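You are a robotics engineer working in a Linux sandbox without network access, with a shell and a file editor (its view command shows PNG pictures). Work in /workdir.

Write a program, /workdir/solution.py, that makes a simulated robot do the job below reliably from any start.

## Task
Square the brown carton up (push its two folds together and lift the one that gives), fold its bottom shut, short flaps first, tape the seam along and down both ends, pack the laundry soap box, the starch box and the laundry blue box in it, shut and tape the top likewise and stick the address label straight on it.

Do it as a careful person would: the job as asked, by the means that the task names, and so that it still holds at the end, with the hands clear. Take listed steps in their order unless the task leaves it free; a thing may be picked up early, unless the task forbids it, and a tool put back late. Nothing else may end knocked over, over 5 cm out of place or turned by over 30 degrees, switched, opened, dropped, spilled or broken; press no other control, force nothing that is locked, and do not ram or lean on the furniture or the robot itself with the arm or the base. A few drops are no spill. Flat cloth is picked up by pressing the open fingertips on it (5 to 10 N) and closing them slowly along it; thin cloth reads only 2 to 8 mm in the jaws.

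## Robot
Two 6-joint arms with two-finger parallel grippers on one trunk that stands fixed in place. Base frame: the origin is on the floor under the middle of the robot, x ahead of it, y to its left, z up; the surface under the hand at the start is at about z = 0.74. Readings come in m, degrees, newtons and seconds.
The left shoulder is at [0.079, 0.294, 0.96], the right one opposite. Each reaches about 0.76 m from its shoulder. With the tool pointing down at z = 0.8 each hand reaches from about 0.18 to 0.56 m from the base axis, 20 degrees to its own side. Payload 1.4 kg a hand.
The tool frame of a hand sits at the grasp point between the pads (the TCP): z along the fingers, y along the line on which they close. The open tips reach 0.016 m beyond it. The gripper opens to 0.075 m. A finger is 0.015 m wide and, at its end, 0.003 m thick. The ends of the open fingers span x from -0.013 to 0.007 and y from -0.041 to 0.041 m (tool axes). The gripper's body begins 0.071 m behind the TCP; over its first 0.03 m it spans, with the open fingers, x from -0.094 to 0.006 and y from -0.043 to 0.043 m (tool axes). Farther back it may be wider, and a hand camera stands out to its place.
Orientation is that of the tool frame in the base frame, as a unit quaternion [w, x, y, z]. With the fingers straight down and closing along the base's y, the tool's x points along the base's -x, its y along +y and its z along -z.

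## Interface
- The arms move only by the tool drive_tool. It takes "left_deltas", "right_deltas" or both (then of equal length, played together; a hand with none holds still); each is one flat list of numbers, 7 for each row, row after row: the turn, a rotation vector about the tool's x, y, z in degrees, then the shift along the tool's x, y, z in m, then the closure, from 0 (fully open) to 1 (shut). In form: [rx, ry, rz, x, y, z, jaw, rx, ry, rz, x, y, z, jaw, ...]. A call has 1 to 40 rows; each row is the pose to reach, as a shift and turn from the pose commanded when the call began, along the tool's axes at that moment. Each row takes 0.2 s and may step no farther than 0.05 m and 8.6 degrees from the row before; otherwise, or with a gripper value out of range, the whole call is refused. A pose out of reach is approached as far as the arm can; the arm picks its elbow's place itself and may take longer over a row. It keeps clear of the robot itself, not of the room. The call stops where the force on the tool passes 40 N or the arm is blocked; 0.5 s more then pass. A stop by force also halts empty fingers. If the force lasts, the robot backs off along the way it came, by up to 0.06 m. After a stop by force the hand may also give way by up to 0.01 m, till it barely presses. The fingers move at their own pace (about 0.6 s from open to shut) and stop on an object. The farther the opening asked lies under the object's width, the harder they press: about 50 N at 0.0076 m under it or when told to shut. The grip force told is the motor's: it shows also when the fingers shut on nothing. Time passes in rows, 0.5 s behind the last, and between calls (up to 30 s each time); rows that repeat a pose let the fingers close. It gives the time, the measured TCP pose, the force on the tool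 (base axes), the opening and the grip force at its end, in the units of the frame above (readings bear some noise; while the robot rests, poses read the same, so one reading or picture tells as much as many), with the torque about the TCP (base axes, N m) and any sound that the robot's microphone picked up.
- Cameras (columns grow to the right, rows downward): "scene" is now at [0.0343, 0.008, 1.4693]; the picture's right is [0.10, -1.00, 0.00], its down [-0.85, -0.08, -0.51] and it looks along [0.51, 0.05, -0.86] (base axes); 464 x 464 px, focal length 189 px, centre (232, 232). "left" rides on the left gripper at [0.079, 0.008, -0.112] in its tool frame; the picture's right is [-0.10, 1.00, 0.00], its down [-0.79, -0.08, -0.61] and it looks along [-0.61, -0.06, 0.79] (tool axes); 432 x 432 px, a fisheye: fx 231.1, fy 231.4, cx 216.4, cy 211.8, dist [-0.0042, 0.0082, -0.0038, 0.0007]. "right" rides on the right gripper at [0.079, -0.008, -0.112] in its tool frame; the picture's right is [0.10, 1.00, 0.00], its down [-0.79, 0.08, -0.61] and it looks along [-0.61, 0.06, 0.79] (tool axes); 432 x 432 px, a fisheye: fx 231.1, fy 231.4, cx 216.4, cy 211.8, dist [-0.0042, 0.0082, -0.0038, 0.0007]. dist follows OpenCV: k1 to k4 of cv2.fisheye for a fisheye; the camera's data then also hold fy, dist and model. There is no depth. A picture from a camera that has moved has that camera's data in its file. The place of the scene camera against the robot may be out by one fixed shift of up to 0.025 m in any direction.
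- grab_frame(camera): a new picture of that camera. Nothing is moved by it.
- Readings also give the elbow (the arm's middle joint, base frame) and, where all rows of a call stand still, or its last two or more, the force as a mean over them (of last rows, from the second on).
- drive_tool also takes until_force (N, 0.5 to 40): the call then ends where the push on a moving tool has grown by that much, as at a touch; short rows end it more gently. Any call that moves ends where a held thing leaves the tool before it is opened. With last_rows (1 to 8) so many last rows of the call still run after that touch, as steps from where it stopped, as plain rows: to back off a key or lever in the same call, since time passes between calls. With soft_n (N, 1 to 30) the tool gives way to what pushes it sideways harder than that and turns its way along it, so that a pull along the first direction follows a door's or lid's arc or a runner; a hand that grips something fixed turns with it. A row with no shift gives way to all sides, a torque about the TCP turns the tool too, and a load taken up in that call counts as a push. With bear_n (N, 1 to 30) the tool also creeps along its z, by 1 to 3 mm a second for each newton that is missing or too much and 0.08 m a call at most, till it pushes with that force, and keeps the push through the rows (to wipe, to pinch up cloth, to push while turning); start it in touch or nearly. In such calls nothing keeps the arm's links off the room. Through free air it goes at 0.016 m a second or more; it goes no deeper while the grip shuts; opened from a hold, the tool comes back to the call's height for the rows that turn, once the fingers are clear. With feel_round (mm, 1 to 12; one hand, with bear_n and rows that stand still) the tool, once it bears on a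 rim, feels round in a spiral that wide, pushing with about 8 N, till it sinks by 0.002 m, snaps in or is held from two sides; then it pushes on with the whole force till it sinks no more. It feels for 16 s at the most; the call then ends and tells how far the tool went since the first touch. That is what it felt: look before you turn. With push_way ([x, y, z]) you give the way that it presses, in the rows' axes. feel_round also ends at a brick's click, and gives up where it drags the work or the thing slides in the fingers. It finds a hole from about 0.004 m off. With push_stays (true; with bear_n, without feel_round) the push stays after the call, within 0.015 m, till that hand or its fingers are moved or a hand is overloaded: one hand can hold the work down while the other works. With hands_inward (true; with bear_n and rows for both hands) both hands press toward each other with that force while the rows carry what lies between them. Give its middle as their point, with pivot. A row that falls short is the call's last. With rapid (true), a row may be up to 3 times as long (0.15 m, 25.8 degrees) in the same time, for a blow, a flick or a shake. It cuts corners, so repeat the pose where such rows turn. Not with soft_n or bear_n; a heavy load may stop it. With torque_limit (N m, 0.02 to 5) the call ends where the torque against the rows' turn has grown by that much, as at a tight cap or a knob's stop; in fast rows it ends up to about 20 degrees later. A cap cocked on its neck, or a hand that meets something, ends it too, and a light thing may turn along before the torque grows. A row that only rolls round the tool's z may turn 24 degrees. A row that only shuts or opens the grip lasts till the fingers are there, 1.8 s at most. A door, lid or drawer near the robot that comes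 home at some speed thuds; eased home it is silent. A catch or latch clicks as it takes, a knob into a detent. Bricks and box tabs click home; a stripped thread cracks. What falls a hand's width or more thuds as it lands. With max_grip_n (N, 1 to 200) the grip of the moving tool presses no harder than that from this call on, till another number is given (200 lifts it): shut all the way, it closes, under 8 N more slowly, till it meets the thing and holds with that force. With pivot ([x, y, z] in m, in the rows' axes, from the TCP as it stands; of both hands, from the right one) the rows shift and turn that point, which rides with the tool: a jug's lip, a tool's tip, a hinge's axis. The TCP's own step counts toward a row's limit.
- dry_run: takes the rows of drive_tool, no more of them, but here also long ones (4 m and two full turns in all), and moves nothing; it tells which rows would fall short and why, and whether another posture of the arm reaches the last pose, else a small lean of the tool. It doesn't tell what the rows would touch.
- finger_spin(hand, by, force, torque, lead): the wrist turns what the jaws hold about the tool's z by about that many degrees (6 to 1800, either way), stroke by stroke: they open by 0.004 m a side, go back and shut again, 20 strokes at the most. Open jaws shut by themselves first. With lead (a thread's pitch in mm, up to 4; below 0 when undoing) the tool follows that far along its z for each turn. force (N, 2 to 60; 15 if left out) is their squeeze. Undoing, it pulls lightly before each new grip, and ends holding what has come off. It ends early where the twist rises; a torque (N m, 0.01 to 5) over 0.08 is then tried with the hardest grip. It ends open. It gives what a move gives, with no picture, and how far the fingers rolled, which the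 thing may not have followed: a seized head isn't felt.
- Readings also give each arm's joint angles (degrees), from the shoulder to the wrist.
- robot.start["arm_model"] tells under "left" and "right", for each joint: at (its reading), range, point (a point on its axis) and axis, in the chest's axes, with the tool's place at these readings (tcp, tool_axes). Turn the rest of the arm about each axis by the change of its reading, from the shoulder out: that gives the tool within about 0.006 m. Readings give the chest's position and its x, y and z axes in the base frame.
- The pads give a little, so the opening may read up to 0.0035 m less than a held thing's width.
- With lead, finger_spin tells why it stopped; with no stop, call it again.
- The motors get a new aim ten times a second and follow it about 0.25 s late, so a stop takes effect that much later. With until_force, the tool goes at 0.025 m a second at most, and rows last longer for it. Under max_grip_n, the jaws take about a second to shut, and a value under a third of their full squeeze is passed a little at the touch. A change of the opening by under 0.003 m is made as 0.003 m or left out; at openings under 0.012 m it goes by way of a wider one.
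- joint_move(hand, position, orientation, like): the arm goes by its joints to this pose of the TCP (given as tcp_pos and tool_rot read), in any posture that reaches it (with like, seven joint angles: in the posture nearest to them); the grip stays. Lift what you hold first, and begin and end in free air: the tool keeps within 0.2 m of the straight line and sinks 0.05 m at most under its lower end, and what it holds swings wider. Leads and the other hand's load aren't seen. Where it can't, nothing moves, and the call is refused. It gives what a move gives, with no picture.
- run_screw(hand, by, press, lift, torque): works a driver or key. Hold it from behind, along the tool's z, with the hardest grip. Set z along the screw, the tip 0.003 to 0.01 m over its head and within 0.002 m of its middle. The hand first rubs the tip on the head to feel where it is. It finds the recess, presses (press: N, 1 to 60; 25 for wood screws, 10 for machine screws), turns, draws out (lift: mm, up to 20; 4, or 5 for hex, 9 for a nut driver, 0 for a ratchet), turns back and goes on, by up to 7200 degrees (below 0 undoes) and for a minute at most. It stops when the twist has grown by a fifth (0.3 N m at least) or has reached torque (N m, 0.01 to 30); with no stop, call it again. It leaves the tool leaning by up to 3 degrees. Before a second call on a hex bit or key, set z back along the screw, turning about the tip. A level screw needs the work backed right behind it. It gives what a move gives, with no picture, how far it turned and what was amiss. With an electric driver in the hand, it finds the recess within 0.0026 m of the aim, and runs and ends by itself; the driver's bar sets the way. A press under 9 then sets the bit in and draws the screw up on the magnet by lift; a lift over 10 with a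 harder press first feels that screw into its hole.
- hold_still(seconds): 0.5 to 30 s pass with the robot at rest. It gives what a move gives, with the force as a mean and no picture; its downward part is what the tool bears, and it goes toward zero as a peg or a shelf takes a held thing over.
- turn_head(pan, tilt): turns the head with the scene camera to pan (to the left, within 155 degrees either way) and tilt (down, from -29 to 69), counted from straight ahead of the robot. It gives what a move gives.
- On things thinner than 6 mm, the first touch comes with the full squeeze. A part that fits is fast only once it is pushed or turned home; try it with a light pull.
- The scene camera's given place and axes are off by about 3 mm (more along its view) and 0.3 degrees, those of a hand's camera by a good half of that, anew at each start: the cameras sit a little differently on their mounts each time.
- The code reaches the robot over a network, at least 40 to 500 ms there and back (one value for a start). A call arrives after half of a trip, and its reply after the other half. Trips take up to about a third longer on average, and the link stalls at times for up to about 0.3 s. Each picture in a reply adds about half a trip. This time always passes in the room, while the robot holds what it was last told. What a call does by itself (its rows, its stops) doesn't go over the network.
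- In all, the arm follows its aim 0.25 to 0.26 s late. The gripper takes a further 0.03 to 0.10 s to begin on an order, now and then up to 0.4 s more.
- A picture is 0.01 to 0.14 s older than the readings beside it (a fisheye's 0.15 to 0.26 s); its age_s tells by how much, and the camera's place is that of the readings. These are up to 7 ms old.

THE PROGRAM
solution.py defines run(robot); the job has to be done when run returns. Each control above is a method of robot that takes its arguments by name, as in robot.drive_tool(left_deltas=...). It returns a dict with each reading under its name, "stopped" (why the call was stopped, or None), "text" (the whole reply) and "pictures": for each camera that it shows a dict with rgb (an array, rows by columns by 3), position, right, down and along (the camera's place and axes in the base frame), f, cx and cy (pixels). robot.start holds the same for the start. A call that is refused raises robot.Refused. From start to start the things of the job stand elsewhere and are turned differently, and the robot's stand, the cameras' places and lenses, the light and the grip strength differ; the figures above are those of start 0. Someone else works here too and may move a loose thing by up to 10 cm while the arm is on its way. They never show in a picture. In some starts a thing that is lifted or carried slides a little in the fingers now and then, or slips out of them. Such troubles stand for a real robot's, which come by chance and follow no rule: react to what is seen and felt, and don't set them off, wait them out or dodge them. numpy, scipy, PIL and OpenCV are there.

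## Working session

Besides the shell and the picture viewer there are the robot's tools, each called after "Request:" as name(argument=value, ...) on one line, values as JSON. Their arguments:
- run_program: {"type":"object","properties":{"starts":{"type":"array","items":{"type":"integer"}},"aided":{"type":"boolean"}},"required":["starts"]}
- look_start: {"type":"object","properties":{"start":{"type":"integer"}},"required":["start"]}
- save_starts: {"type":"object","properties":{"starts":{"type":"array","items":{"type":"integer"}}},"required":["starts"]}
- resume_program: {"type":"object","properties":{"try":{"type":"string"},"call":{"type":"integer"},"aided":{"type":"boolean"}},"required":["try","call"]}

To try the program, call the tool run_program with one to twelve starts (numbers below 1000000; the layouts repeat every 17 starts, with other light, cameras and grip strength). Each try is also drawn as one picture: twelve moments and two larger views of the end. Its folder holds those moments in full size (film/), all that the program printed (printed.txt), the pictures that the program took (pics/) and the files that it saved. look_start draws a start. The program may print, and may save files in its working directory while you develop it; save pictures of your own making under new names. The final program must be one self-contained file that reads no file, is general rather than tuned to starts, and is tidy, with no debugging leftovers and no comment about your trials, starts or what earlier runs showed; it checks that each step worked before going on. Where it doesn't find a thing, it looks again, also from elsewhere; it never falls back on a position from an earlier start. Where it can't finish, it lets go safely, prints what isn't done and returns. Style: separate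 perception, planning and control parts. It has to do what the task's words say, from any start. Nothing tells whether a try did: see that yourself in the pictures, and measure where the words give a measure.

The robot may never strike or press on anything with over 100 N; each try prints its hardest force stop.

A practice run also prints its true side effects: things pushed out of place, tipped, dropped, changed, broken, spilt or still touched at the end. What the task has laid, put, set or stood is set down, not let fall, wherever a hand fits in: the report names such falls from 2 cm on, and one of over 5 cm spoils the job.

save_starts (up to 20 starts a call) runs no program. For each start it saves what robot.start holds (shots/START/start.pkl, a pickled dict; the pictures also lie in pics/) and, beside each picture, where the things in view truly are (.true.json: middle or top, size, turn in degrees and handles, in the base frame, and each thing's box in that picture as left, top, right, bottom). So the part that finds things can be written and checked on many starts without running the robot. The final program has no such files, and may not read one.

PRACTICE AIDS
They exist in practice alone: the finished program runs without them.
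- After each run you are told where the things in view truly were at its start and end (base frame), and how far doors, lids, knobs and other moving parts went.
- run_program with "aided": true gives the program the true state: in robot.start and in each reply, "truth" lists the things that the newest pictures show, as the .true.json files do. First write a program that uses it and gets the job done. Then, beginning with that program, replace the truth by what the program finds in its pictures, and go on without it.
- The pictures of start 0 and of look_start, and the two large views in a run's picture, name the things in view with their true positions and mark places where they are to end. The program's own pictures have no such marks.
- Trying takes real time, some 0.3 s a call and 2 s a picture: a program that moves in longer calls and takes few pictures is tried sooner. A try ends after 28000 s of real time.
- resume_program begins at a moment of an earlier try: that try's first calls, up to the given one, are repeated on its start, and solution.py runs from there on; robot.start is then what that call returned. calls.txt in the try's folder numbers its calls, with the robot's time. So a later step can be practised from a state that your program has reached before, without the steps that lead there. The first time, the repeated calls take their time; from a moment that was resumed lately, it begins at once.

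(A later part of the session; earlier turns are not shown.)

Request:
run_program(starts=[0,7], aided=true)

```text
start 0: the program ran to its end; ended at 162 s after 107 calls; force stops 0; side effects: none; picture: runs/090_start0/film.png
truly, at the start (base frame, m): brown carton middle [0.445, -0.088, 0.742], turned -88.0 degrees; laundry soap box middle [0.358, 0.17, 0.755], turned -145.0 degrees; brown carton inside top [0.403, -0.09, 0.813], turned -88.0 degrees; starch box middle [0.535, 0.088, 0.758], turned -168.0 degrees; laundry blue box middle [0.346, 0.267, 0.757], turned 44.0 degrees; address label middle [0.499, 0.217, 0.815], turned -71.0 degrees; brown carton left bottom flap middle [0.364, -0.061, 0.748], turned to 0.0 degrees (shut 90.0, open 0.0); label feeder middle [0.523, 0.225, 0.777], turned -71.0 degrees; brown carton front bottom flap middle [0.361, -0.092, 0.742], turned to 0.0 degrees (shut 90.0, open 0.0); brown carton left wall middle [0.444, -0.058, 0.748], turned to 2.0 degrees (shut 90.0, open 0.0); brown carton back bottom flap middle [0.366, -0.231, 0.751], turned to 0.0 degrees (shut 90.0, open 0.0); brown carton back wall middle [0.45, -0.228, 0.751], turned to 178.0 degrees (shut 90.0, open 0.0); brown carton left top flap middle [0.524, -0.055, 0.748], turned to 0.0 degrees (shut 90.0, open 0.0); brown carton front top flap middle [0.529, -0.085, 0.742], turned to 0.0 degrees (shut 90.0, open 0.0); brown carton back top flap middle [0.534, -0.225, 0.751], turned to 0.0 degrees (shut 90.0, open 0.0)
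truly, at the end (base frame, m): brown carton middle [0.445, -0.088, 0.742], turned -88.0 degrees; laundry soap box middle [0.358, 0.17, 0.755], turned -145.0 degrees; brown carton inside top [0.403, -0.09, 0.813], turned -88.0 degrees; starch box middle [0.535, 0.088, 0.758], turned -168.0 degrees; laundry blue box middle [0.346, 0.267, 0.757], turned 44.0 degrees; address label middle [0.499, 0.217, 0.815], turned -71.0 degrees; brown carton right bottom flap middle [0.371, -0.261, 0.744], turned to -0.0 degrees (shut 90.0, open 0.0)
truly, parts that move: brown carton left bottom flap turns from 90 (shut) to 0 (open) degrees: 0 at the start, 0 to 0 on the way, 0 at the end; brown carton front bottom flap turns from 90 (shut) to 0 (open) degrees: 0 at the start, 0 to 0 on the way, 0 at the end; brown carton left wall turns from 90 (shut) to 0 (open) degrees: 2 at the start, 2 to 2 on the way, 2 at the end; brown carton back bottom flap turns from 90 (shut) to 0 (open) degrees: 0 at the start, 0 to 0 on the way, 0 at the end; brown carton back wall turns from 90 (shut) to 0 (open) degrees: 178 at the start, 178 to 178 on the way, 178 at the end; brown carton left top flap turns from 90 (shut) to 0 (open) degrees: 0 at the start, 0 to 0 on the way, 0 at the end; brown carton front top flap turns from 90 (shut) to 0 (open) degrees: 0 at the start, 0 to 0 on the way, 0 at the end; brown carton back top flap turns from 90 (shut) to 0 (open) degrees: 0 at the start, 0 to 0 on the way, 0 at the end

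start 7: the program ran to its end; ended at 147 s after 107 calls; force stops 0; side effects: none; picture: runs/090_start7/film.png
truly, at the start (base frame, m): brown carton middle [0.397, -0.125, 0.742], turned -75.0 degrees; laundry soap box middle [0.339, 0.067, 0.755], turned 33.0 degrees; brown carton inside top [0.357, -0.136, 0.813], turned -75.0 degrees; starch box middle [0.447, 0.081, 0.758], turned 113.0 degrees; laundry blue box middle [0.377, 0.215, 0.757], turned -156.0 degrees; address label middle [0.559, 0.081, 0.815], turned -119.0 degrees; brown carton left bottom flap middle [0.312, -0.117, 0.748], turned to 0.0 degrees (shut 90.0, open 0.0); brown carton front bottom flap middle [0.316, -0.147, 0.742], turned to 0.0 degrees (shut 90.0, open 0.0); brown carton left wall middle [0.389, -0.096, 0.748], turned to 2.0 degrees (shut 90.0, open 0.0); brown carton back bottom flap middle [0.352, -0.282, 0.751], turned to 0.0 degrees (shut 90.0, open 0.0); brown carton back wall middle [0.433, -0.26, 0.751], turned to 178.0 degrees (shut 90.0, open 0.0); brown carton left top flap middle [0.467, -0.075, 0.748], turned to 0.0 degrees (shut 90.0, open 0.0); brown carton front top flap middle [0.478, -0.103, 0.742], turned to 0.0 degrees (shut 90.0, open 0.0); brown carton back top flap middle [0.514, -0.239, 0.751], turned to 0.0 degrees (shut 90.0, open 0.0); label feeder middle [0.581, 0.068, 0.777], turned -119.0 degrees; blue tape gun middle [0.438, -0.503, 0.769], turned 5.0 degrees
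truly, at the end (base frame, m): brown carton middle [0.397, -0.125, 0.742], turned -75.0 degrees; laundry soap box middle [0.339, 0.067, 0.755], turned 33.0 degrees; brown carton inside top [0.357, -0.136, 0.813], turned -75.0 degrees; starch box middle [0.447, 0.081, 0.758], turned 113.0 degrees; laundry blue box middle [0.377, 0.215, 0.757], turned -156.0 degrees; address label middle [0.559, 0.081, 0.815], turned -119.0 degrees; brown carton right bottom flap middle [0.364, -0.31, 0.744], turned to -0.0 degrees (shut 90.0, open 0.0); brown carton back bottom flap middle [0.352, -0.282, 0.751], turned to 0.0 degrees (shut 90.0, open 0.0); blue tape gun middle [0.44, -0.51, 0.769], turned 5.0 degrees
truly, parts that move: brown carton left bottom flap turns from 90 (shut) to 0 (open) degrees: 0 at the start, 0 to 0 on the way, 0 at the end; brown carton front bottom flap turns from 90 (shut) to 0 (open) degrees: 0 at the start, 0 to 0 on the way, 0 at the end; brown carton left wall turns from 90 (shut) to 0 (open) degrees: 2 at the start, 2 to 2 on the way, 2 at the end; brown carton back bottom flap turns from 90 (shut) to 0 (open) degrees: 0 at the start, 0 to 0 on the way, 0 at the end; brown carton back wall turns from 90 (shut) to 0 (open) degrees: 178 at the start, 178 to 178 on the way, 178 at the end; brown carton left top flap turns from 90 (shut) to 0 (open) degrees: 0 at the start, 0 to 0 on the way, 0 at the end; brown carton front top flap turns from 90 (shut) to 0 (open) degrees: 0 at the start, 0 to 0 on the way, 0 at the end; brown carton back top flap turns from 90 (shut) to 0 (open) degrees: 0 at the start, 0 to 0 on the way, 0 at the end
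```

```bash
cd /workdir && ls && wc -l lib/*.py && grep '#' runs/090_start0/log.txt | head -50; echo ------; grep '#' runs/090_start7/log.txt | head -50; cat mk.py
```

```text
__pycache__
armerr.pkl
dev.py
e_.py
ed.py
exp
fake.py
go.sh
lay.py
layouts.py
ld.py
lg.sh
lib
lib.py
lq.sh
mk.py
mk.sh
mont.py
off.py
off1.py
off2.py
off3.py
off4.py
off5.py
old
p1.py
p2.py
pics
rs.sh
runs
sc.sh
shots
solution.py
sq.sh
src
start0
v
why.py
   137 lib/10_geometry.py
   151 lib/20_arm.py
   254 lib/30_things.py
   340 lib/40_perception.py
   173 lib/45_scene.py
   146 lib/50_planning.py
   495 lib/52_moves.py
   104 lib/54_places.py
   158 lib/60_control.py
   674 lib/70_job.py
   104 lib/99_dev.py
  2736 total
5 # plan_gun_move right c1.1 turn=0 tilt=15 lean=0 (0s)
21 # plan_gun_flip right c0.7  (0s)
21 # start (0.0, 0.0)
31 # lifted [0.337, -0.582, 0.826] 15.0 0 bel [ 0.336 -0.573  0.829] 16 0 pitch 0
33 # high [0.335, -0.589, 1.02] 14.0 12 bel [ 0.333 -0.59   1.023] 15 13 pitch 13
35 # 36 ([0.321, -0.593, 0.945], 41)
37 # 27 ([0.308, -0.596, 0.932], 54)
39 # 20 ([0.295, -0.6, 0.923], 65)
41 # 14 ([0.284, -0.602, 0.917], 73)
43 # 10 ([0.273, -0.606, 0.915], 81)
45 # 200 ([0.273, -0.605, 0.914], 81)
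46 # swung [0.273, -0.605, 0.914] 14.0 81 bel [ 0.274 -0.605  0.917] 16 81 pitch -81
54 # down [0.354, -0.659, 0.767] 15.0 174 bel [ 0.348 -0.654  0.769] 15 176 pitch 4
60 # plan_view right c0.1 azimuth=180 elevation=60 distance=0.24 roll=-45 aside=-22 (0s)
62 # plan_gun_flip right c3.0  (0s)
88 # recovered [0.342, -0.627, 0.769] 14.0 0 bel [ 0.344 -0.619  0.769] 15 0 pitch 0
88 # plan_gun_move right c0.0 turn=0 tilt=15 lean=0 (0s)
107 # back [0.5, -0.461, 0.769] 5.0 0 bel [ 0.501 -0.453  0.769] 6 0 pitch 0
------
5 # plan_gun_move right c0.8 turn=0 tilt=15 lean=0 (0s)
21 # plan_gun_flip right c0.6  (0s)
21 # start (0.0, 0.0)
31 # lifted [0.325, -0.566, 0.825] 15.0 0 bel [ 0.336 -0.579  0.829] 15 1 pitch 0
33 # high [0.323, -0.571, 1.016] 14.0 11 bel [ 0.335 -0.583  1.019] 14 12 pitch 12
35 # 36 ([0.326, -0.57, 0.992], 5)
37 # 27 ([0.3, -0.576, 0.931], 50)
39 # 20 ([0.285, -0.58, 0.92], 62)
41 # 14 ([0.276, -0.582, 0.916], 70)
43 # 10 ([0.264, -0.584, 0.911], 78)
45 # 200 ([0.263, -0.585, 0.912], 79)
46 # swung [0.263, -0.585, 0.912] 16.0 79 bel [ 0.277 -0.595  0.915] 17 78 pitch -78
54 # down [0.337, -0.643, 0.767] 15.0 175 bel [ 0.345 -0.653  0.769] 16 176 pitch 4
60 # plan_view right c0.1 azimuth=180 elevation=60 distance=0.24 roll=0 aside=-22 (0s)
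62 # plan_gun_flip right c11.5  (0s)
88 # recovered [0.327, -0.611, 0.769] 15.0 0 bel [ 0.341 -0.618  0.769] 15 0 pitch 0
88 # plan_gun_move right c0.0 turn=0 tilt=15 lean=0 (0s)
107 # back [0.44, -0.51, 0.769] 5.0 0 bel [ 0.452 -0.517  0.769] 6 0 pitch 0
#!/usr/bin/env python3
"""mk.py last retry [run:step ...]: dev build"""
import sys,glob,base64,os,py_compile
os.chdir('/workdir'); saved=[]
for a in sys.argv[3:]:
    r,k=a.split(':'); d=glob.glob(f'runs/{r}*')[0]
    _,n,t=[l.split() for l in open(d+'/s/index') if l.split()[0]==k][0]; saved.append((float(t),base64.b64encode(open(f'{d}/s/{k}','rb').read()).decode())); print(d,'call',n)
s=''.join(open(f).read() for f in sorted(glob.glob('lib/[0-8]*.py')))+f'\nFINE,LAST,RETRY,SAVED=[{os.environ.get("FINE","")}],{sys.argv[1]},{sys.argv[2]},{saved!r}\n'+open('lib/99_dev.py').read()+(open(os.environ['EXP']).read() if 'EXP' in os.environ else '')
open('solution.py','w').write(s); py_compile.compile('solution.py',doraise=True)
```

```bash
cd /workdir && cat lib/70_job.py
```

```text
# ============================================================================
# The job
# ============================================================================

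HEAD_POSES = ((-10, 50), (-40, 52), (25, 52), (-10, 66))
OVERBEND = 137   # the carton is pushed so far past square that it springs back to square
SQUARE_ENOUGH = 70   # from here on the folded flaps pull it square
FOLD_FORCE = ((2.5, 7), (3.5, 11), (5, 15), (7, 18), (10, 18), (15, 16), (21, 12.5), (30, 9), (45, 8.5))   # the carton's angle and the push
BOX_GRIP, LOOSENING = 25, (36, 27, 20, 14, 10)
TRIES = 5

# The way of the gun's roller in the seam's frame: x, z, the gun's lean, and the push along x and z
TAPE_ON = ((0.135, -0.04, 12, 0, 0), (0.128, -0.04, 11, 0, 0), (0.116, -0.04, 10, -4, 0), (0.116, -0.04, 10, -7, 0), (0.116, -0.026, 10, -7, 0),
           (0.116, -0.012, 10, -6, 0), (0.116, 0, 10, -3, 0), (0.114, 0.018, 11, -1, 0), (0.102, 0.018, 12, 0, 0), (0.09, 0.016, 13, 0, 0),
           (0.085, 0.012, 13, 0, -5), (0.07, 0.012, 15, 0, -8), (0.05, 0.012, 17, 0, -10), (0.025, 0.012, 19, 0, -10))
TAPE_ALONG = ((0, 0.012, 25, 0, -10), (-0.025, 0.012, 30, 0, -10), (-0.048, 0.012, 35, 0, -10), (-0.066, 0.012, 40, 0, -9), (-0.08, 0.012, 44, 0, -7),
              (-0.09, 0.012, 47, 0, -5))
TAPE_DOWN = ((-0.098, 0.012, 50, 0, -3), (-0.106, 0.013, 53, 0, -1), (-0.116, 0.01, 56, 0, 0), (-0.121, 0, 57, 0, 0), (-0.119, -0.008, 57, 1, 0),
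             (-0.116, -0.01, 57, 4, 0), (-0.116, -0.025, 56, 5, 0), (-0.116, -0.04, 55, 5, 0), (-0.116, -0.055, 53, 5, 0))
TAPE_CUT = ((-0.116, -0.06, 48, 5, 0), (-0.117, -0.06, 42, 5, 0), (-0.12, -0.06, 36, 6, 0), (-0.123, -0.06, 30, 6, 0))


class Job:
    def __init__(self, robot):
        self.scene = Scene(robot.start)
        self.hands = Hands(robot, self.scene)
        self.gun_rest = self.work_pose = self.labelling = None

    # ---- Looking ----

    def park(self, *arms):
        for arm in sorted(arms, key=lambda arm: -arm.side * arm.pose.p[1]):
            pose = Pose((0.12, 0.52 * arm.side, 1.0), pointing(60 * arm.side, 0))
            if arm.pose.gap(pose)[0] > 0.04:
                self.hands.travel(arm, pose)

    def close_view(self, arms, target, azimuth, elevation, distance):
        """A view of a point through the camera of one of the arms, and that arm."""
        choice = plan_view(self.scene, arms, target, azimuth, elevation, distance)
        self.park(*(other for other in self.scene.arms if other is not choice.arm))
        self.hands.travel(choice.arm, choice.plan, 0)
        return self.hands.picture(choice.arm), choice.arm

    def look_inside(self):
        scene = self.scene
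        scene.note_contents(*self.close_view(scene.arms, scene.carton.pose.p, yaw_of(seam_of(scene.carton, TOP).x) + 180, 82, 0.3))

    def survey(self, wanted, fallen=False):
        """Finds things afresh with the arms out of the way; for those that are not seen the head turns and the hands go to look."""
        scene, hands = self.scene, self.hands
        self.park(*scene.arms)
        for pan, tilt in HEAD_POSES:
            hands.call("turn_head", pan=pan, tilt=tilt)
            wanted = scene.discover(hands.picture(), None, wanted, fallen)
            if not wanted:
                break
        hands.call("turn_head", pan=HEAD_POSES[0][0], tilt=HEAD_POSES[0][1])
        wanted = [thing for thing in wanted if thing is not scene.leaflet]
        if wanted and scene.carton.found and scene.carton.upper_end() == TOP:
            self.look_inside()
            wanted = [thing for thing in wanted if thing not in scene.boxes or not thing.packed]
        for y in (0.1, -0.2, 0.4, -0.5):
            if wanted:
                wanted = scene.discover(*self.close_view(scene.arms, vec(0.45, y, TABLE_Z), 180, 75, 0.42), wanted, fallen)
        if wanted:
            raise Failed("can't find the " + " and the ".join(thing.name for thing in wanted), wanted[0])

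    def sight(self, thing, arm=None, doubt=0.005):
        """Looks at a thing through an arm's camera or the scene camera, and makes sure that it is where it should be."""
        for scale in (1, 2.5):
            self.scene.belief.loosen(thing, scale * (0.7 * GRIPPED if thing.holder else RESTING * doubt))
            count, share = self.hands.look(arm)[thing]
            if count >= 10 and share >= 0.45:
                return
        raise Failed(f"the {thing.name} is not where it should be", thing)

    # ---- Mishaps ----

    def let_go(self, arm):
        """Puts down what a hand still holds, and takes the hand away."""
        scene, hands = self.scene, self.hands
        for thing in scene.held_by(arm):
            if arm.opening > 0.012:
                hands.travel(arm, thing.rest.shifted(0.06 * Z) * thing.local.inv())
                self.lower(thing, thing.rest, 0.02)
            else:
                scene.put(thing, thing.rest, 0.01)
                thing.found = False
        if hands.jaw[arm] < arm.opening - 0.001:
            hands.grip(arm, arm.opening + 0.015)
            hands.move(arm, arm.pose.backed(0.055), until_force=20)
        for away in (arm.pose.backed(0.04), arm.pose.backed(0.04).shifted(0.06 * Z)):
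            try:
                return self.park(arm)
            except Failed:
                hands.move(arm, away, until_force=20)
        self.park(arm)

    def recover(self, doubted):
        """Frees the hands and makes out how things now lie, above all the one in doubt."""
        scene = self.scene
        self.hands.wait(1)
        for arm in sorted(scene.arms, key=lambda arm: len(scene.held_by(arm))):
            self.let_go(arm)
        for thing in scene.things():
            scene.belief.loosen(thing, RESTING * 0.003)
        seen = self.hands.look()
        loose = [thing for thing in scene.marks if thing is not scene.leaflet and not (thing in scene.boxes and thing.packed)]
        scene.guesses = {thing: [] for thing in loose if thing is doubted}
        strays = [thing for thing in loose if not thing.found or (seen[thing][1] < 0.5 and (seen[thing][0] > 15 or thing is doubted))]
        if strays:
            self.survey(strays, fallen=True)
        for thing in [thing for thing in scene.guesses if thing.found]:
            count, share = scene.reconsider(*self.close_view(scene.arms, thing.pose.p, 180, 60, 0.34 if thing is scene.carton else 0.24), thing)
            if count < 10 or share < 0.4:
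                thing.found = False
                raise Failed(f"can't make out how the {thing.name} lies", thing)
        if scene.gun.overturned:
            self.turn_gun_over()
        self.park(*scene.arms)

    def attempt(self, step):
        mishap = None
        for _ in range(TRIES):
            try:
                if mishap:
                    self.recover(mishap.thing or self.scene.carton)
                return step()
            except Failed as failure:
                print(f"Mishap: {failure}")
                SPY.say('MISHAP', failure)  # DEV
                mishap = failure
        raise mishap

    # ---- Taking and putting ----

    def take(self, arm, thing, grip, width, force):
        hands = self.hands
        hands.travel(arm, (thing.pose * grip).backed(0.07), min(width + 0.03, FULL_OPENING))
        self.sight(thing, arm, 0.012)
        hands.move(arm, (thing.pose * grip).backed(0.035), speed=0.12)
        self.sight(thing, arm)
        hands.settle({arm: (thing.pose * grip).backed(0.03)}, 0.003)
        hands.move(arm, thing.pose * grip)
        hands.settle({arm: thing.pose * grip}, 0.003)
        hands.grip(arm, 0, force)
        if abs(arm.opening - width) > 0.005:
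            raise Failed(f"the hand has not got hold of the {thing.name}", thing)
        self.scene.hold(thing, arm)
        hands.move(arm, arm.pose.shifted(0.06 * Z))
        self.sight(thing, arm)

    def lower(self, thing, pose, clearance):
        """Sets a held thing down at `pose` from above, and lets go of it."""
        arm, hands = thing.holder, self.hands
        grip = thing.local.inv()
        hands.move(arm, pose.shifted(0.012 * Z) * grip)
        hands.settle({arm: pose.shifted(0.012 * Z) * grip}, 0.003)
        hands.touch(arm, pose.shifted(-0.008 * Z) * grip)
        self.scene.put(thing, pose, 0.005)
        hands.grip(arm, arm.opening + clearance)
        hands.move(arm, (pose * grip).backed(0.07), speed=0.12)

    def set_down(self, thing, pose):
        arm = thing.holder
        self.hands.travel(arm, pose.shifted(0.05 * Z) * thing.local.inv())
        self.sight(thing, arm)
        self.lower(thing, pose, 0.025)
        self.sight(thing, arm)

    def feel_table(self, poses, level):
        """Sets shut fingertips on the table below {arm: pose}; returns how far over `level` each seems to stand there."""
        def height(pose):
            return pose(TIP_CORNERS)[:, 2].min() - level

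        poses = {arm: pose.shifted(-height(pose) * Z) for arm, pose in poses.items()}
        self.hands.settle({arm: pose.shifted(0.005 * Z) for arm, pose in poses.items()}, 0.002)
        for arm, pose in poses.items():
            self.hands.touch(arm, pose.shifted(-0.007 * Z))
        heights = {arm: np.clip(height(arm.pose), -0.004, 0.004) for arm in poses}
        self.hands.follow({arm: [pose.shifted((heights[arm] + 0.006) * Z)] for arm, pose in poses.items()})
        return heights

    def pinch_flap(self, arm):
        if self.hands.jaw[arm] > 0:
            self.hands.grip(arm, 0)
        if not 0.0012 < arm.opening < 0.008:
            raise Failed("the hand has not got hold of the flap")

    def take_flap(self, arm, pinching):
        """Pinches a flap of the standing carton in the pose that `pinching` gives from what is then known."""
        hands = self.hands
        hands.travel(arm, pinching().backed(0.05), 0.04)
        self.sight(self.scene.carton, arm, 0.01)
        hands.settle({arm: pinching().backed(0.035)}, 0.003)
        hands.move(arm, pinching())
        hands.settle({arm: pinching()}, 0.002)
        self.pinch_flap(arm)

    def move_gun(self, goals):
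        gun = self.scene.gun
        choice = plan_gun_move(self.scene, goals)
        grip, goal = choice.plan
        self.take(choice.arm, gun, grip, HANDLE.size[1], FULL_GRIP)
        self.set_down(gun, goal)

    def turn_gun_over(self):
        scene, hands, gun, right = self.scene, self.hands, self.scene.gun, self.scene.right
        flip = plan_gun_flip(scene).plan
        if flip.start.gap(gun.pose)[0] > 0.001:
            self.move_gun([(0, flip.start)])
        self.take(right, gun, flip.grip, HANDLE.size[1], FULL_GRIP)
        hands.travel(right, flip.high)
        for force in (*LOOSENING, FULL_GRIP):
            hands.grip(right, 0, force)
        gun.put(right.pose * flip.new_grip.inv(), right)
        gun.overturned, gun.rest = False, flip.goal
        scene.belief.renew(gun, 2 * GRIPPED)
        self.sight(gun, right)
        self.set_down(gun, flip.goal)

    # ---- The steps ----

    def find_things(self):
        self.survey(list(self.scene.marks))

    def make_room(self):
        for box in self.scene.boxes:
            if norm(box.pose.p[:2] - WORK_PLACE) < ELBOW_ROOM:
                self.carry(box, plan_clearing(self.scene, box))
        self.ready_gun()

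    def ready_gun(self):
        """The gun goes to a place beside the work, turned so that it can be taken the right way round for taping."""
        self.move_gun(gun_rests(self.scene))
        self.gun_rest = self.scene.gun.pose

    def square(self):
        scene, hands, carton = self.scene, self.hands, self.scene.carton
        left, right = scene.arms
        if carton.square > SQUARE_ENOUGH:
            return
        *choices, shift = plan_squaring(scene, OVERBEND)
        at, ground = {choice.arm: choice.plan for choice in choices}, dict.fromkeys(scene.arms, 0.0)
        start = FLAT if carton.square < 10 else carton.square

        def stop(arm, angle, force, up=0.0, down=0.0):
            """The left finger stays low till the carton gives; the right one closes the gap to it."""
            low = at[left](angle, 0.002, ground[left] + np.interp(angle, (15, 28, 75, 90), (0.0005, 0.009, 0.009, 0.003)))
            high = at[right](angle, -0.006, ground[right] + up)
            way = unit(low[1] - high[1])
            if arm is left:
                return Stop(low[0], loads=[(-min(force, 18) * way * (1, 1, 0) - force / 4 * (angle < 12) * Z, low[1])])
            return Stop(high[0], loads=[(force * way - down * Z, high[1])])

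        def push(*stages):
            """Returns how far apart the fingertips then are."""
            hands.follow({arm: [stop(arm, *stage) for stage in stages] for arm in scene.arms}, speed=0.06, spin=15)
            SPY.say('push', stages[-1], *(np.round(1000 * (arm.pose(TIP) - at[arm](stages[-1][0])[0](TIP)) @ carton.pose.R) for arm in scene.arms))  # DEV
            return norm(left.pose(TIP) - right.pose(TIP))

        def open_up(effort, up):
            """Pushes the folds of the flat carton together; tells whether it has given."""
            hands.follow({arm: [at[arm](FLAT, 0.012, 0.012)[0]] for arm in scene.arms})
            for arm in scene.arms:
                self.sight(carton, arm, 0.003)
            ground.update(self.feel_table({arm: at[arm](FLAT, 0.012)[0] for arm in scene.arms}, carton.pose.p[2] - carton.height))
            hands.settle({left: at[left](FLAT, 0.004, ground[left] + 0.003)[0], right: at[right](FLAT, 0.006, ground[right] + up)[0]}, 0.0012)
            span = push((FLAT, 0, up), (FLAT, 4, up))
            stages = [(angle, effort * force, up) for angle, force in FOLD_FORCE]
            if span - push(*stages[:3]) < 0.015 and span - push(*stages[3:5]) < 0.03 and span - push(*stages[5:]) > 0.012:
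                return True
            push((20, 5, up), (FLAT, 5, up + 0.004), (FLAT, 0, up + 0.004))
            hands.follow({arm: [at[arm](FLAT, 0.008, 0.012)[0]] for arm in scene.arms})
            return False

        def bend(angle, down):
            return stop(right, angle, max(0, 3 - abs(angle - 92) / 10), 0, down)

        for arm in scene.arms:
            hands.travel(arm, at[arm](start, 0.015, 0.045)[0], 0)
            self.sight(carton, arm, 0.012)
        if start > FLAT:
            hands.settle({arm: at[arm](start, 0.015, 0.009 * (arm is left))[0] for arm in scene.arms}, 0.002)
            push((start, 0), (start, 5))
        elif not any(open_up(*tactic) for tactic in ((1.0, 0.002), (1.15, 0.0), (1.25, 0.004))):
            raise Failed("the carton doesn't open")
        push(*((angle, force) for angle, force in ((45, 8.5), (60, 8.5), (75, 8), (85, 6), (90, 5)) if angle > start))
        hands.move(right, bend(92, 8), speed=0.05, spin=12)
        hands.move(left, at[left](90, 0.02, 0.01)[0], at[left](90, 0.04, 0.04)[0])
        bends = [bend(angle, np.interp(angle, (100, 140), (8, 4))) for angle in np.linspace(100, OVERBEND, 6)]
        returns = [bend(angle, 2) for angle in np.linspace(OVERBEND - 10, 95, 5)]
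< truncated lines 295-383 >
...over the held short ones and then held down while the second is folded."""
        scene, hands, carton = self.scene, self.hands, self.scene.carton
        left, right = scene.arms
        self.centre(end)
        first, second = long_walls(carton)
        first_pinch, second_pinch, holding, pressing = plan_long_flaps(scene, end)

        def pressed(angle):
            pose, point = pressing.plan(angle)
            return Stop(pose, loads=[(-crease_moment(first, angle) / (0.05 * sin(angle)) * Z, point)])

        self.park(right)
        at = first_pinch.plan
        self.take_flap(left, lambda: at(carton.angle(end, first)))
        start = carton.angle(end, first)
        if start < HALF_SHUT - 10:
            hands.travel(right, holding.plan(0.09), FULL_OPENING)
            self.sight(carton, right)
            hands.move(right, holding.plan(0.04))
            hands.settle({right: holding.plan(0.035)}, 0.002)
            hands.move(right, *(Stop(holding.plan(up), loads=[(-force * Z, holding.plan(up)(TIP))]) for up, force in ((0.015, 3), (0, 9))), speed=0.05)
            self.bend_flap(at, end, first, np.linspace(start, HALF_SHUT, 4)[1:], 4)
            hands.move(right, holding.plan(0.02), holding.plan(0.09))
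        last = first_pinch.values["last"]
        self.bend_flap(at, end, first, np.linspace(max(start, HALF_SHUT), last, 4)[1:], 4)
        for wall in SHORT_WALLS:
            scene.expect(carton.slot(end, wall), 88, 3)
        hands.travel(right, pressing.plan(last, 0.035)[0], 0)
        self.sight(carton, right)
        hands.settle({right: pressing.plan(last, 0.015)[0]}, 0.003)
        hands.move(right, pressed(last), speed=0.05)
        hands.move(left, Stop(at(last), 0.012), at(last).backed(0.05))
        hands.move(right, pressed((last + 89) / 2), pressed(89), speed=0.05)
        scene.expect(carton.slot(end, first), 88, 3)
        at = second_pinch.plan
        self.take_flap(left, lambda: at(carton.angle(end, second)))
        start = carton.angle(end, second)
        self.bend_flap(at, end, second, [*np.linspace(start, second_pinch.values["last"], 6)[1:], 60, HALF_SHUT], 2)
        hands.move(right, *(pressing.plan(angle, up)[0] for angle, up in ((75, 0), (55, 0.003), (HALF_SHUT, 0.04))))
        way = [carton.pose.toward(self.work_pose, t) * carton.pose.inv() * at(HALF_SHUT) for t in (0.25, 0.5, 0.75, 1)]
        hands.move(left, *way, spin=20)
        hands.grip(left, 0.02)
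        hands.move(left, way[-1].backed(0.05), speed=0.12)
        scene.put(carton, self.work_pose, 0.006)
        for wall, angle in ((first, 43), (second, 37)):
            scene.expect(carton.slot(end, wall), angle, 7)
        self.sight(carton, left)
        if min(carton.angle(end, wall) for wall in LONG_WALLS) < 22:
            raise Failed("a long flap has not stayed folded")

    def press_seam(self, end):
        scene, hands, carton = self.scene, self.hands, self.scene.carton
        left, at = scene.left, plan_pincer(scene, end).plan
        hands.travel(left, at(0, 0.035)[0], FULL_OPENING)
        self.sight(carton, left, 0.01)
        hands.settle({left: at(0, 0.02)[0]}, 0.002)
        stops = []
        for progress in np.linspace(0, 1, 6):
            pose, point, opening = at(progress)
            stops.append(Stop(pose, opening, [(-24 * progress * Z, point)]))
        hands.move(left, *stops, speed=0.04)
        for wall in range(4):
            scene.expect(carton.slot(end, wall), 90, 2)
        scene.reshape(90, 1)
        self.sight(carton, left, 0.004)

    def roll(self, end, way, fix):
        """Takes the gun's roller along a way. `fix` is the shift that keeps it on that way where it doesn't press."""
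        scene, hands, gun = self.scene, self.hands, self.scene.gun
        for x, z, lean, *push in way:
            seam, force = seam_of(scene.carton, end), vec(push[0], 0, push[1])
            pose = gun_at(seam, x, z, lean).shifted(seam.R @ fix)
            with suppress(Failed):
                hands.move(scene.right, Stop(pose * gun.local.inv(), loads=[(seam.R @ force, pose(ROLLER))]), speed=0.04, spin=20)
            if scene.right.opening < 0.012:
                raise Failed("the tape gun has slipped out of the hand", gun)
            if "snap" in hands.heard:
                return True
            scene.belief.loosen(gun, 0.15 * GRIPPED)
            hands.look(scene.right)
            error = vec(x, 0, z) - seam_of(scene.carton, end).inv()(gun.pose(ROLLER))
            free = (np.abs(force) < 2.5) | (X * error * force > 0)
            fix[:] = np.clip(fix + 0.6 * error * free, -0.02, 0.02)
            SPY.roller((x, z, lean), scene, end, fix)  # DEV
        return False

    def lay_tape(self, end):
        scene, hands, carton, gun = self.scene, self.hands, self.scene.carton, self.scene.gun
        left, right = scene.arms
        if min(carton.angle(end, wall) for wall in LONG_WALLS) < 55:
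            self.centre(end)
        if right.margin(gun.pose * TAPING_GRIP, (gun.pose * TAPING_GRIP).backed(0.07)) < 2:
            self.ready_gun()
        self.take(right, gun, TAPING_GRIP, HANDLE.size[1], FULL_GRIP)
        self.press_seam(end)
        hands.travel(right, gun_at(seam_of(carton, end), *GUN_KEYS[0]).shifted(0.02 * seam_of(carton, end).x) * gun.local.inv())
        self.sight(gun, right)
        fix = np.zeros(3)
        self.roll(end, TAPE_ON, fix)
        hands.move(left, left.pose.shifted(0.03 * Z), left.pose.shifted(0.03 * Z).backed(0.04))
        anchor = plan_anchor(scene, end).plan
        hands.travel(left, anchor.shifted(0.03 * Z), 0)
        hands.move(left, anchor, Stop(anchor, loads=[(-14 * Z, anchor(TIP))]), speed=0.04)
        if not self.roll(end, TAPE_ALONG + TAPE_DOWN + TAPE_CUT, fix):
            raise Failed("the tape has not been cut")
        carton.taped.add(end)
        away = gun.pose.shifted(-0.03 * seam_of(carton, end).x)
        hands.move(right, away * gun.local.inv())
        hands.move(left, anchor.shifted(0.012 * Z))
        self.park(left)
        self.set_down(gun, self.gun_rest)

    def tape(self, end):
        scene, carton = self.scene, self.scene.carton
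        if end not in carton.taped:
            self.lay_tape(end)
        for wall in LONG_WALLS:
            scene.expect(carton.slot(end, wall), 87, 10)
        self.sight(carton, None, 0.01)
        if min(carton.angle(end, wall) for wall in LONG_WALLS) < 75:
            carton.taped.remove(end)
            raise Failed("the tape doesn't hold the flaps")
        for wall in range(4):
            scene.expect(carton.slot(end, wall), 90, 0.3)
        for arm in scene.arms:
            seam = seam_of(carton, end)
            view, _ = self.close_view([arm], seam(vec(-arm.side * LENGTH / 2, 0, -0.02)), yaw_of(-arm.side * seam.x), 35, 0.2)
            scene.absorb(view, arm)
            if taped_share(view, seam_of(carton, end), -arm.side) < 0.5:
                carton.taped.remove(end)
                raise Failed("the tape doesn't go down an end")
        self.park(*scene.arms)

    def lay_over(self):
        """Lays the carton with its taped bottom up on a side."""
        scene, hands, carton = self.scene, self.hands, self.scene.carton
        if carton.upper_end() != BOTTOM:
            return
        way, choices = plan_squeeze(scene)
        at = {choice.arm: choice.plan for choice in choices}
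        for arm in scene.arms:
            hands.travel(arm, at[arm](0, 0.03), 0)
            self.sight(carton, arm, 0.008)
        way[0], last = carton.pose, len(way) - 1
        hands.settle({arm: at[arm](0, 0.012) for arm in at}, 0.002)

        def held(arm, index):
            tip = at[arm](index)(TIP)
            return Stop(at[arm](index), loads=[(9 * unit(at[arm](index, -0.01)(TIP) - tip) + 0.4 * Z, tip)])

        hands.follow({arm: [at[arm](0), held(arm, 0)] for arm in at}, speed=0.04)
        hands.follow({arm: [held(arm, index) for index in range(1, last + 1)] for arm in at}, speed=0.06, spin=20)
        hands.follow({arm: [at[arm](last), at[arm](last, 0.03)] for arm in at}, speed=0.05)
        scene.put(carton, way[last], 0.012)
        self.park(*scene.arms)
        self.sight(carton)

    def carry(self, box, choice):
        self.park(*(other for other in self.scene.arms if other is not choice.arm))
        self.take(choice.arm, box, choice.plan.grip, choice.plan.width, BOX_GRIP)
        self.set_down(box, choice.plan.goal())

    def pack(self, box):
        scene, hands, carton = self.scene, self.hands, self.scene.carton
        if box.packed:
            return
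        self.centre(TOP)
        for worst in (plan_packing(scene, box, None).cost + 10, 35):
            if plan_packing(scene, box, box.pose).cost > worst:
                self.carry(box, plan_handing_on(scene, box))
        arm, carry = scene.right, need(plan_packing(scene, box, box.pose), f"pack the {box.name}").plan

        def at(t):
            return carry.above().toward(carry.goal(), t) * grip

        self.park(scene.left)
        self.take(arm, box, carry.grip, carry.width, BOX_GRIP)
        hands.travel(arm, carry.above() * box.local.inv())
        self.sight(carton, arm, 0.01)
        grip = box.local.inv()
        hands.move(arm, at(0.25), at(0.5), speed=0.1)
        self.sight(box, arm)
        grip = box.local.inv()
        hands.settle({arm: at(0.5)}, 0.002)
        hands.move(arm, at(0.75), at(1), speed=0.06)
        hands.grip(arm, arm.opening + 0.008)
        scene.put(box, Pose((*box.pose.p[:2], TABLE_Z + 2 * CARD + box.height), rot(Z, yaw_of(box.pose.x))), 0.005)
        hands.move(arm, *map(at, (0.75, 0.5, 0.25, 0)), speed=0.12)
        box.found = False
        scene.note_contents(hands.picture(arm), arm)
        if not box.packed:
            raise Failed(f"the {box.name} is not in the carton", box)

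    def peel_label(self):
        scene, hands, feeder, left = self.scene, self.hands, self.scene.feeder, self.scene.left
        self.labelling = plan_label(scene).plan

        def taking(*shift):
            return feeder.pose * LABEL.pose * Pose(shift) * self.labelling.grip

        self.park(scene.right)
        hands.travel(left, taking(0, -0.04, 0), 0.026)
        self.sight(feeder, left, 0.012)
        hands.settle({left: taking(0, -0.025, 0)}, 0.002)
        self.sight(feeder, left, 0.002)
        hands.move(left, taking(0, 0, 0), speed=0.04)
        hands.settle({left: taking(0, 0, 0)}, 0.0015)
        hands.grip(left, 0)
        hands.move(left, *(taking(0, y, z) for y, z in ((-0.005, 0.01), (-0.02, 0.03), (-0.05, 0.06), (-0.03, 0.14))), speed=0.03)
        view = hands.picture(left)
        scene.absorb(view, left)
        if white_patch(view, feeder.pose * LABEL.pose, LABEL.size)[0] > LABEL_AREA / 2:
            raise Failed("the label has stayed on the feeder", feeder)
        scene.empty_feeder()

    def label_place(self):
        return seam_of(self.scene.carton, TOP) * self.labelling.place

    def lay_label(self):
        """The label clings to the left hand, so the right one holds it down while that lets go."""
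        scene, hands = self.scene, self.hands
        left, right = scene.arms

        def laying(*shift):
            return self.label_place() * Pose(shift, rot(Z, -self.labelling.twist)) * self.labelling.grip

        hands.travel(left, laying(0, 0.008, 0.08))
        self.sight(scene.carton, left, 0.008)
        hands.settle({left: laying(0, 0.008, 0.07)}, 0.0015)
        hands.move(left, *(laying(0, y, z) for y, z in ((0.007, 0.045), (0.003, 0.025), (0, 0.01), (0, 0))), speed=0.03)
        press = plan_label_press(scene, self.label_place(), left.body()).plan
        hands.travel(right, press.shifted(0.03 * Z), 0)
        hands.move(right, press, Stop(press, loads=[(-7 * Z, press(TIP))]), speed=0.04)
        hands.move(left, Stop(laying(0, 0, 0.004), 0.014), speed=0.01)
        hands.move(left, laying(0, -0.03, 0.004), laying(0, -0.05, 0.05), speed=0.04)
        hands.move(right, press.shifted(0.02 * Z))
        self.park(left)

    def press_label(self):
        scene, hands, right = self.scene, self.hands, self.scene.right
        press = plan_label_press(scene, self.label_place(), scene.left.body()).plan
        hands.travel(right, press.shifted(0.02 * Z), 0)
        dabs = []
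        for x, y in ((0, 0), (-0.022, -0.04), (0.022, -0.04), (0.022, 0.04), (-0.022, 0.04)):
            dab = tip_on(self.label_place()(vec(x, y, 0)), press.R)
            dabs += [dab.shifted(0.02 * Z), Stop(dab, loads=[(-6 * Z, dab(TIP))]), dab.shifted(0.02 * Z)]
        hands.move(right, *dabs)
        view, _ = self.close_view([right], self.label_place().p, 200, 80, 0.26)
        scene.absorb(view, right)
        area, skew = white_patch(view, seam_of(scene.carton, TOP), (LENGTH, WIDTH))
        print(f"The label covers {area / LABEL_AREA:.0%} of its size on the carton and is {abs(skew):.1f} degrees off straight.")
        if area < 0.8 * LABEL_AREA or abs(skew) > 8:
            raise Failed("the label doesn't lie flat and straight on the carton")

    def put_gun_back(self):
        if self.scene.gun.home:
            self.move_gun([(0, self.scene.gun.home)])
        self.park(*self.scene.arms)

    def steps(self):
        def shutting(end, name):
            return [*((f"fold a short flap of the {name}", partial(self.fold_short, end, wall)) for wall in SHORT_WALLS),
                    (f"fold the long flaps of the {name}", partial(self.fold_long, end)), (f"tape the {name}", partial(self.tape, end))]

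        return [("find the things", self.find_things), ("make room for the work", self.make_room), ("square the carton up", self.square),
                ("stand the carton bottom up", partial(self.stand_up, BOTTOM)), *shutting(BOTTOM, "bottom"),
                ("lay the carton over", self.lay_over), ("stand the carton top up", partial(self.stand_up, TOP)),
                *((f"pack the {box.name}", partial(self.pack, box)) for box in self.scene.boxes), *shutting(TOP, "top"),
                ("take the label", self.peel_label), ("stick the label on", self.lay_label), ("press the label down", self.press_label),
                ("put the tape gun back", self.put_gun_back)]

    def give_up(self):
        """Lets go of everything, puts the tape gun back if that can be done, and takes the hands away."""
        for action in (*(partial(self.let_go, arm) for arm in self.scene.arms), partial(self.attempt, self.put_gun_back)):
            try:
                action()
            except Failed as failure:
                print(f"While clearing up: {failure}")


def run(robot):
    job = Job(robot)
    steps = job.steps()
    for index, (name, step) in enumerate(steps):
        try:
            job.attempt(step)
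        except Failed as failure:
            print(f"Could not {name}: {failure}.")
            job.give_up()
            print("Not done: " + "; ".join(name for name, _ in steps[index:]) + ".")
            return
    print("The carton is packed, taped and labelled.")
```

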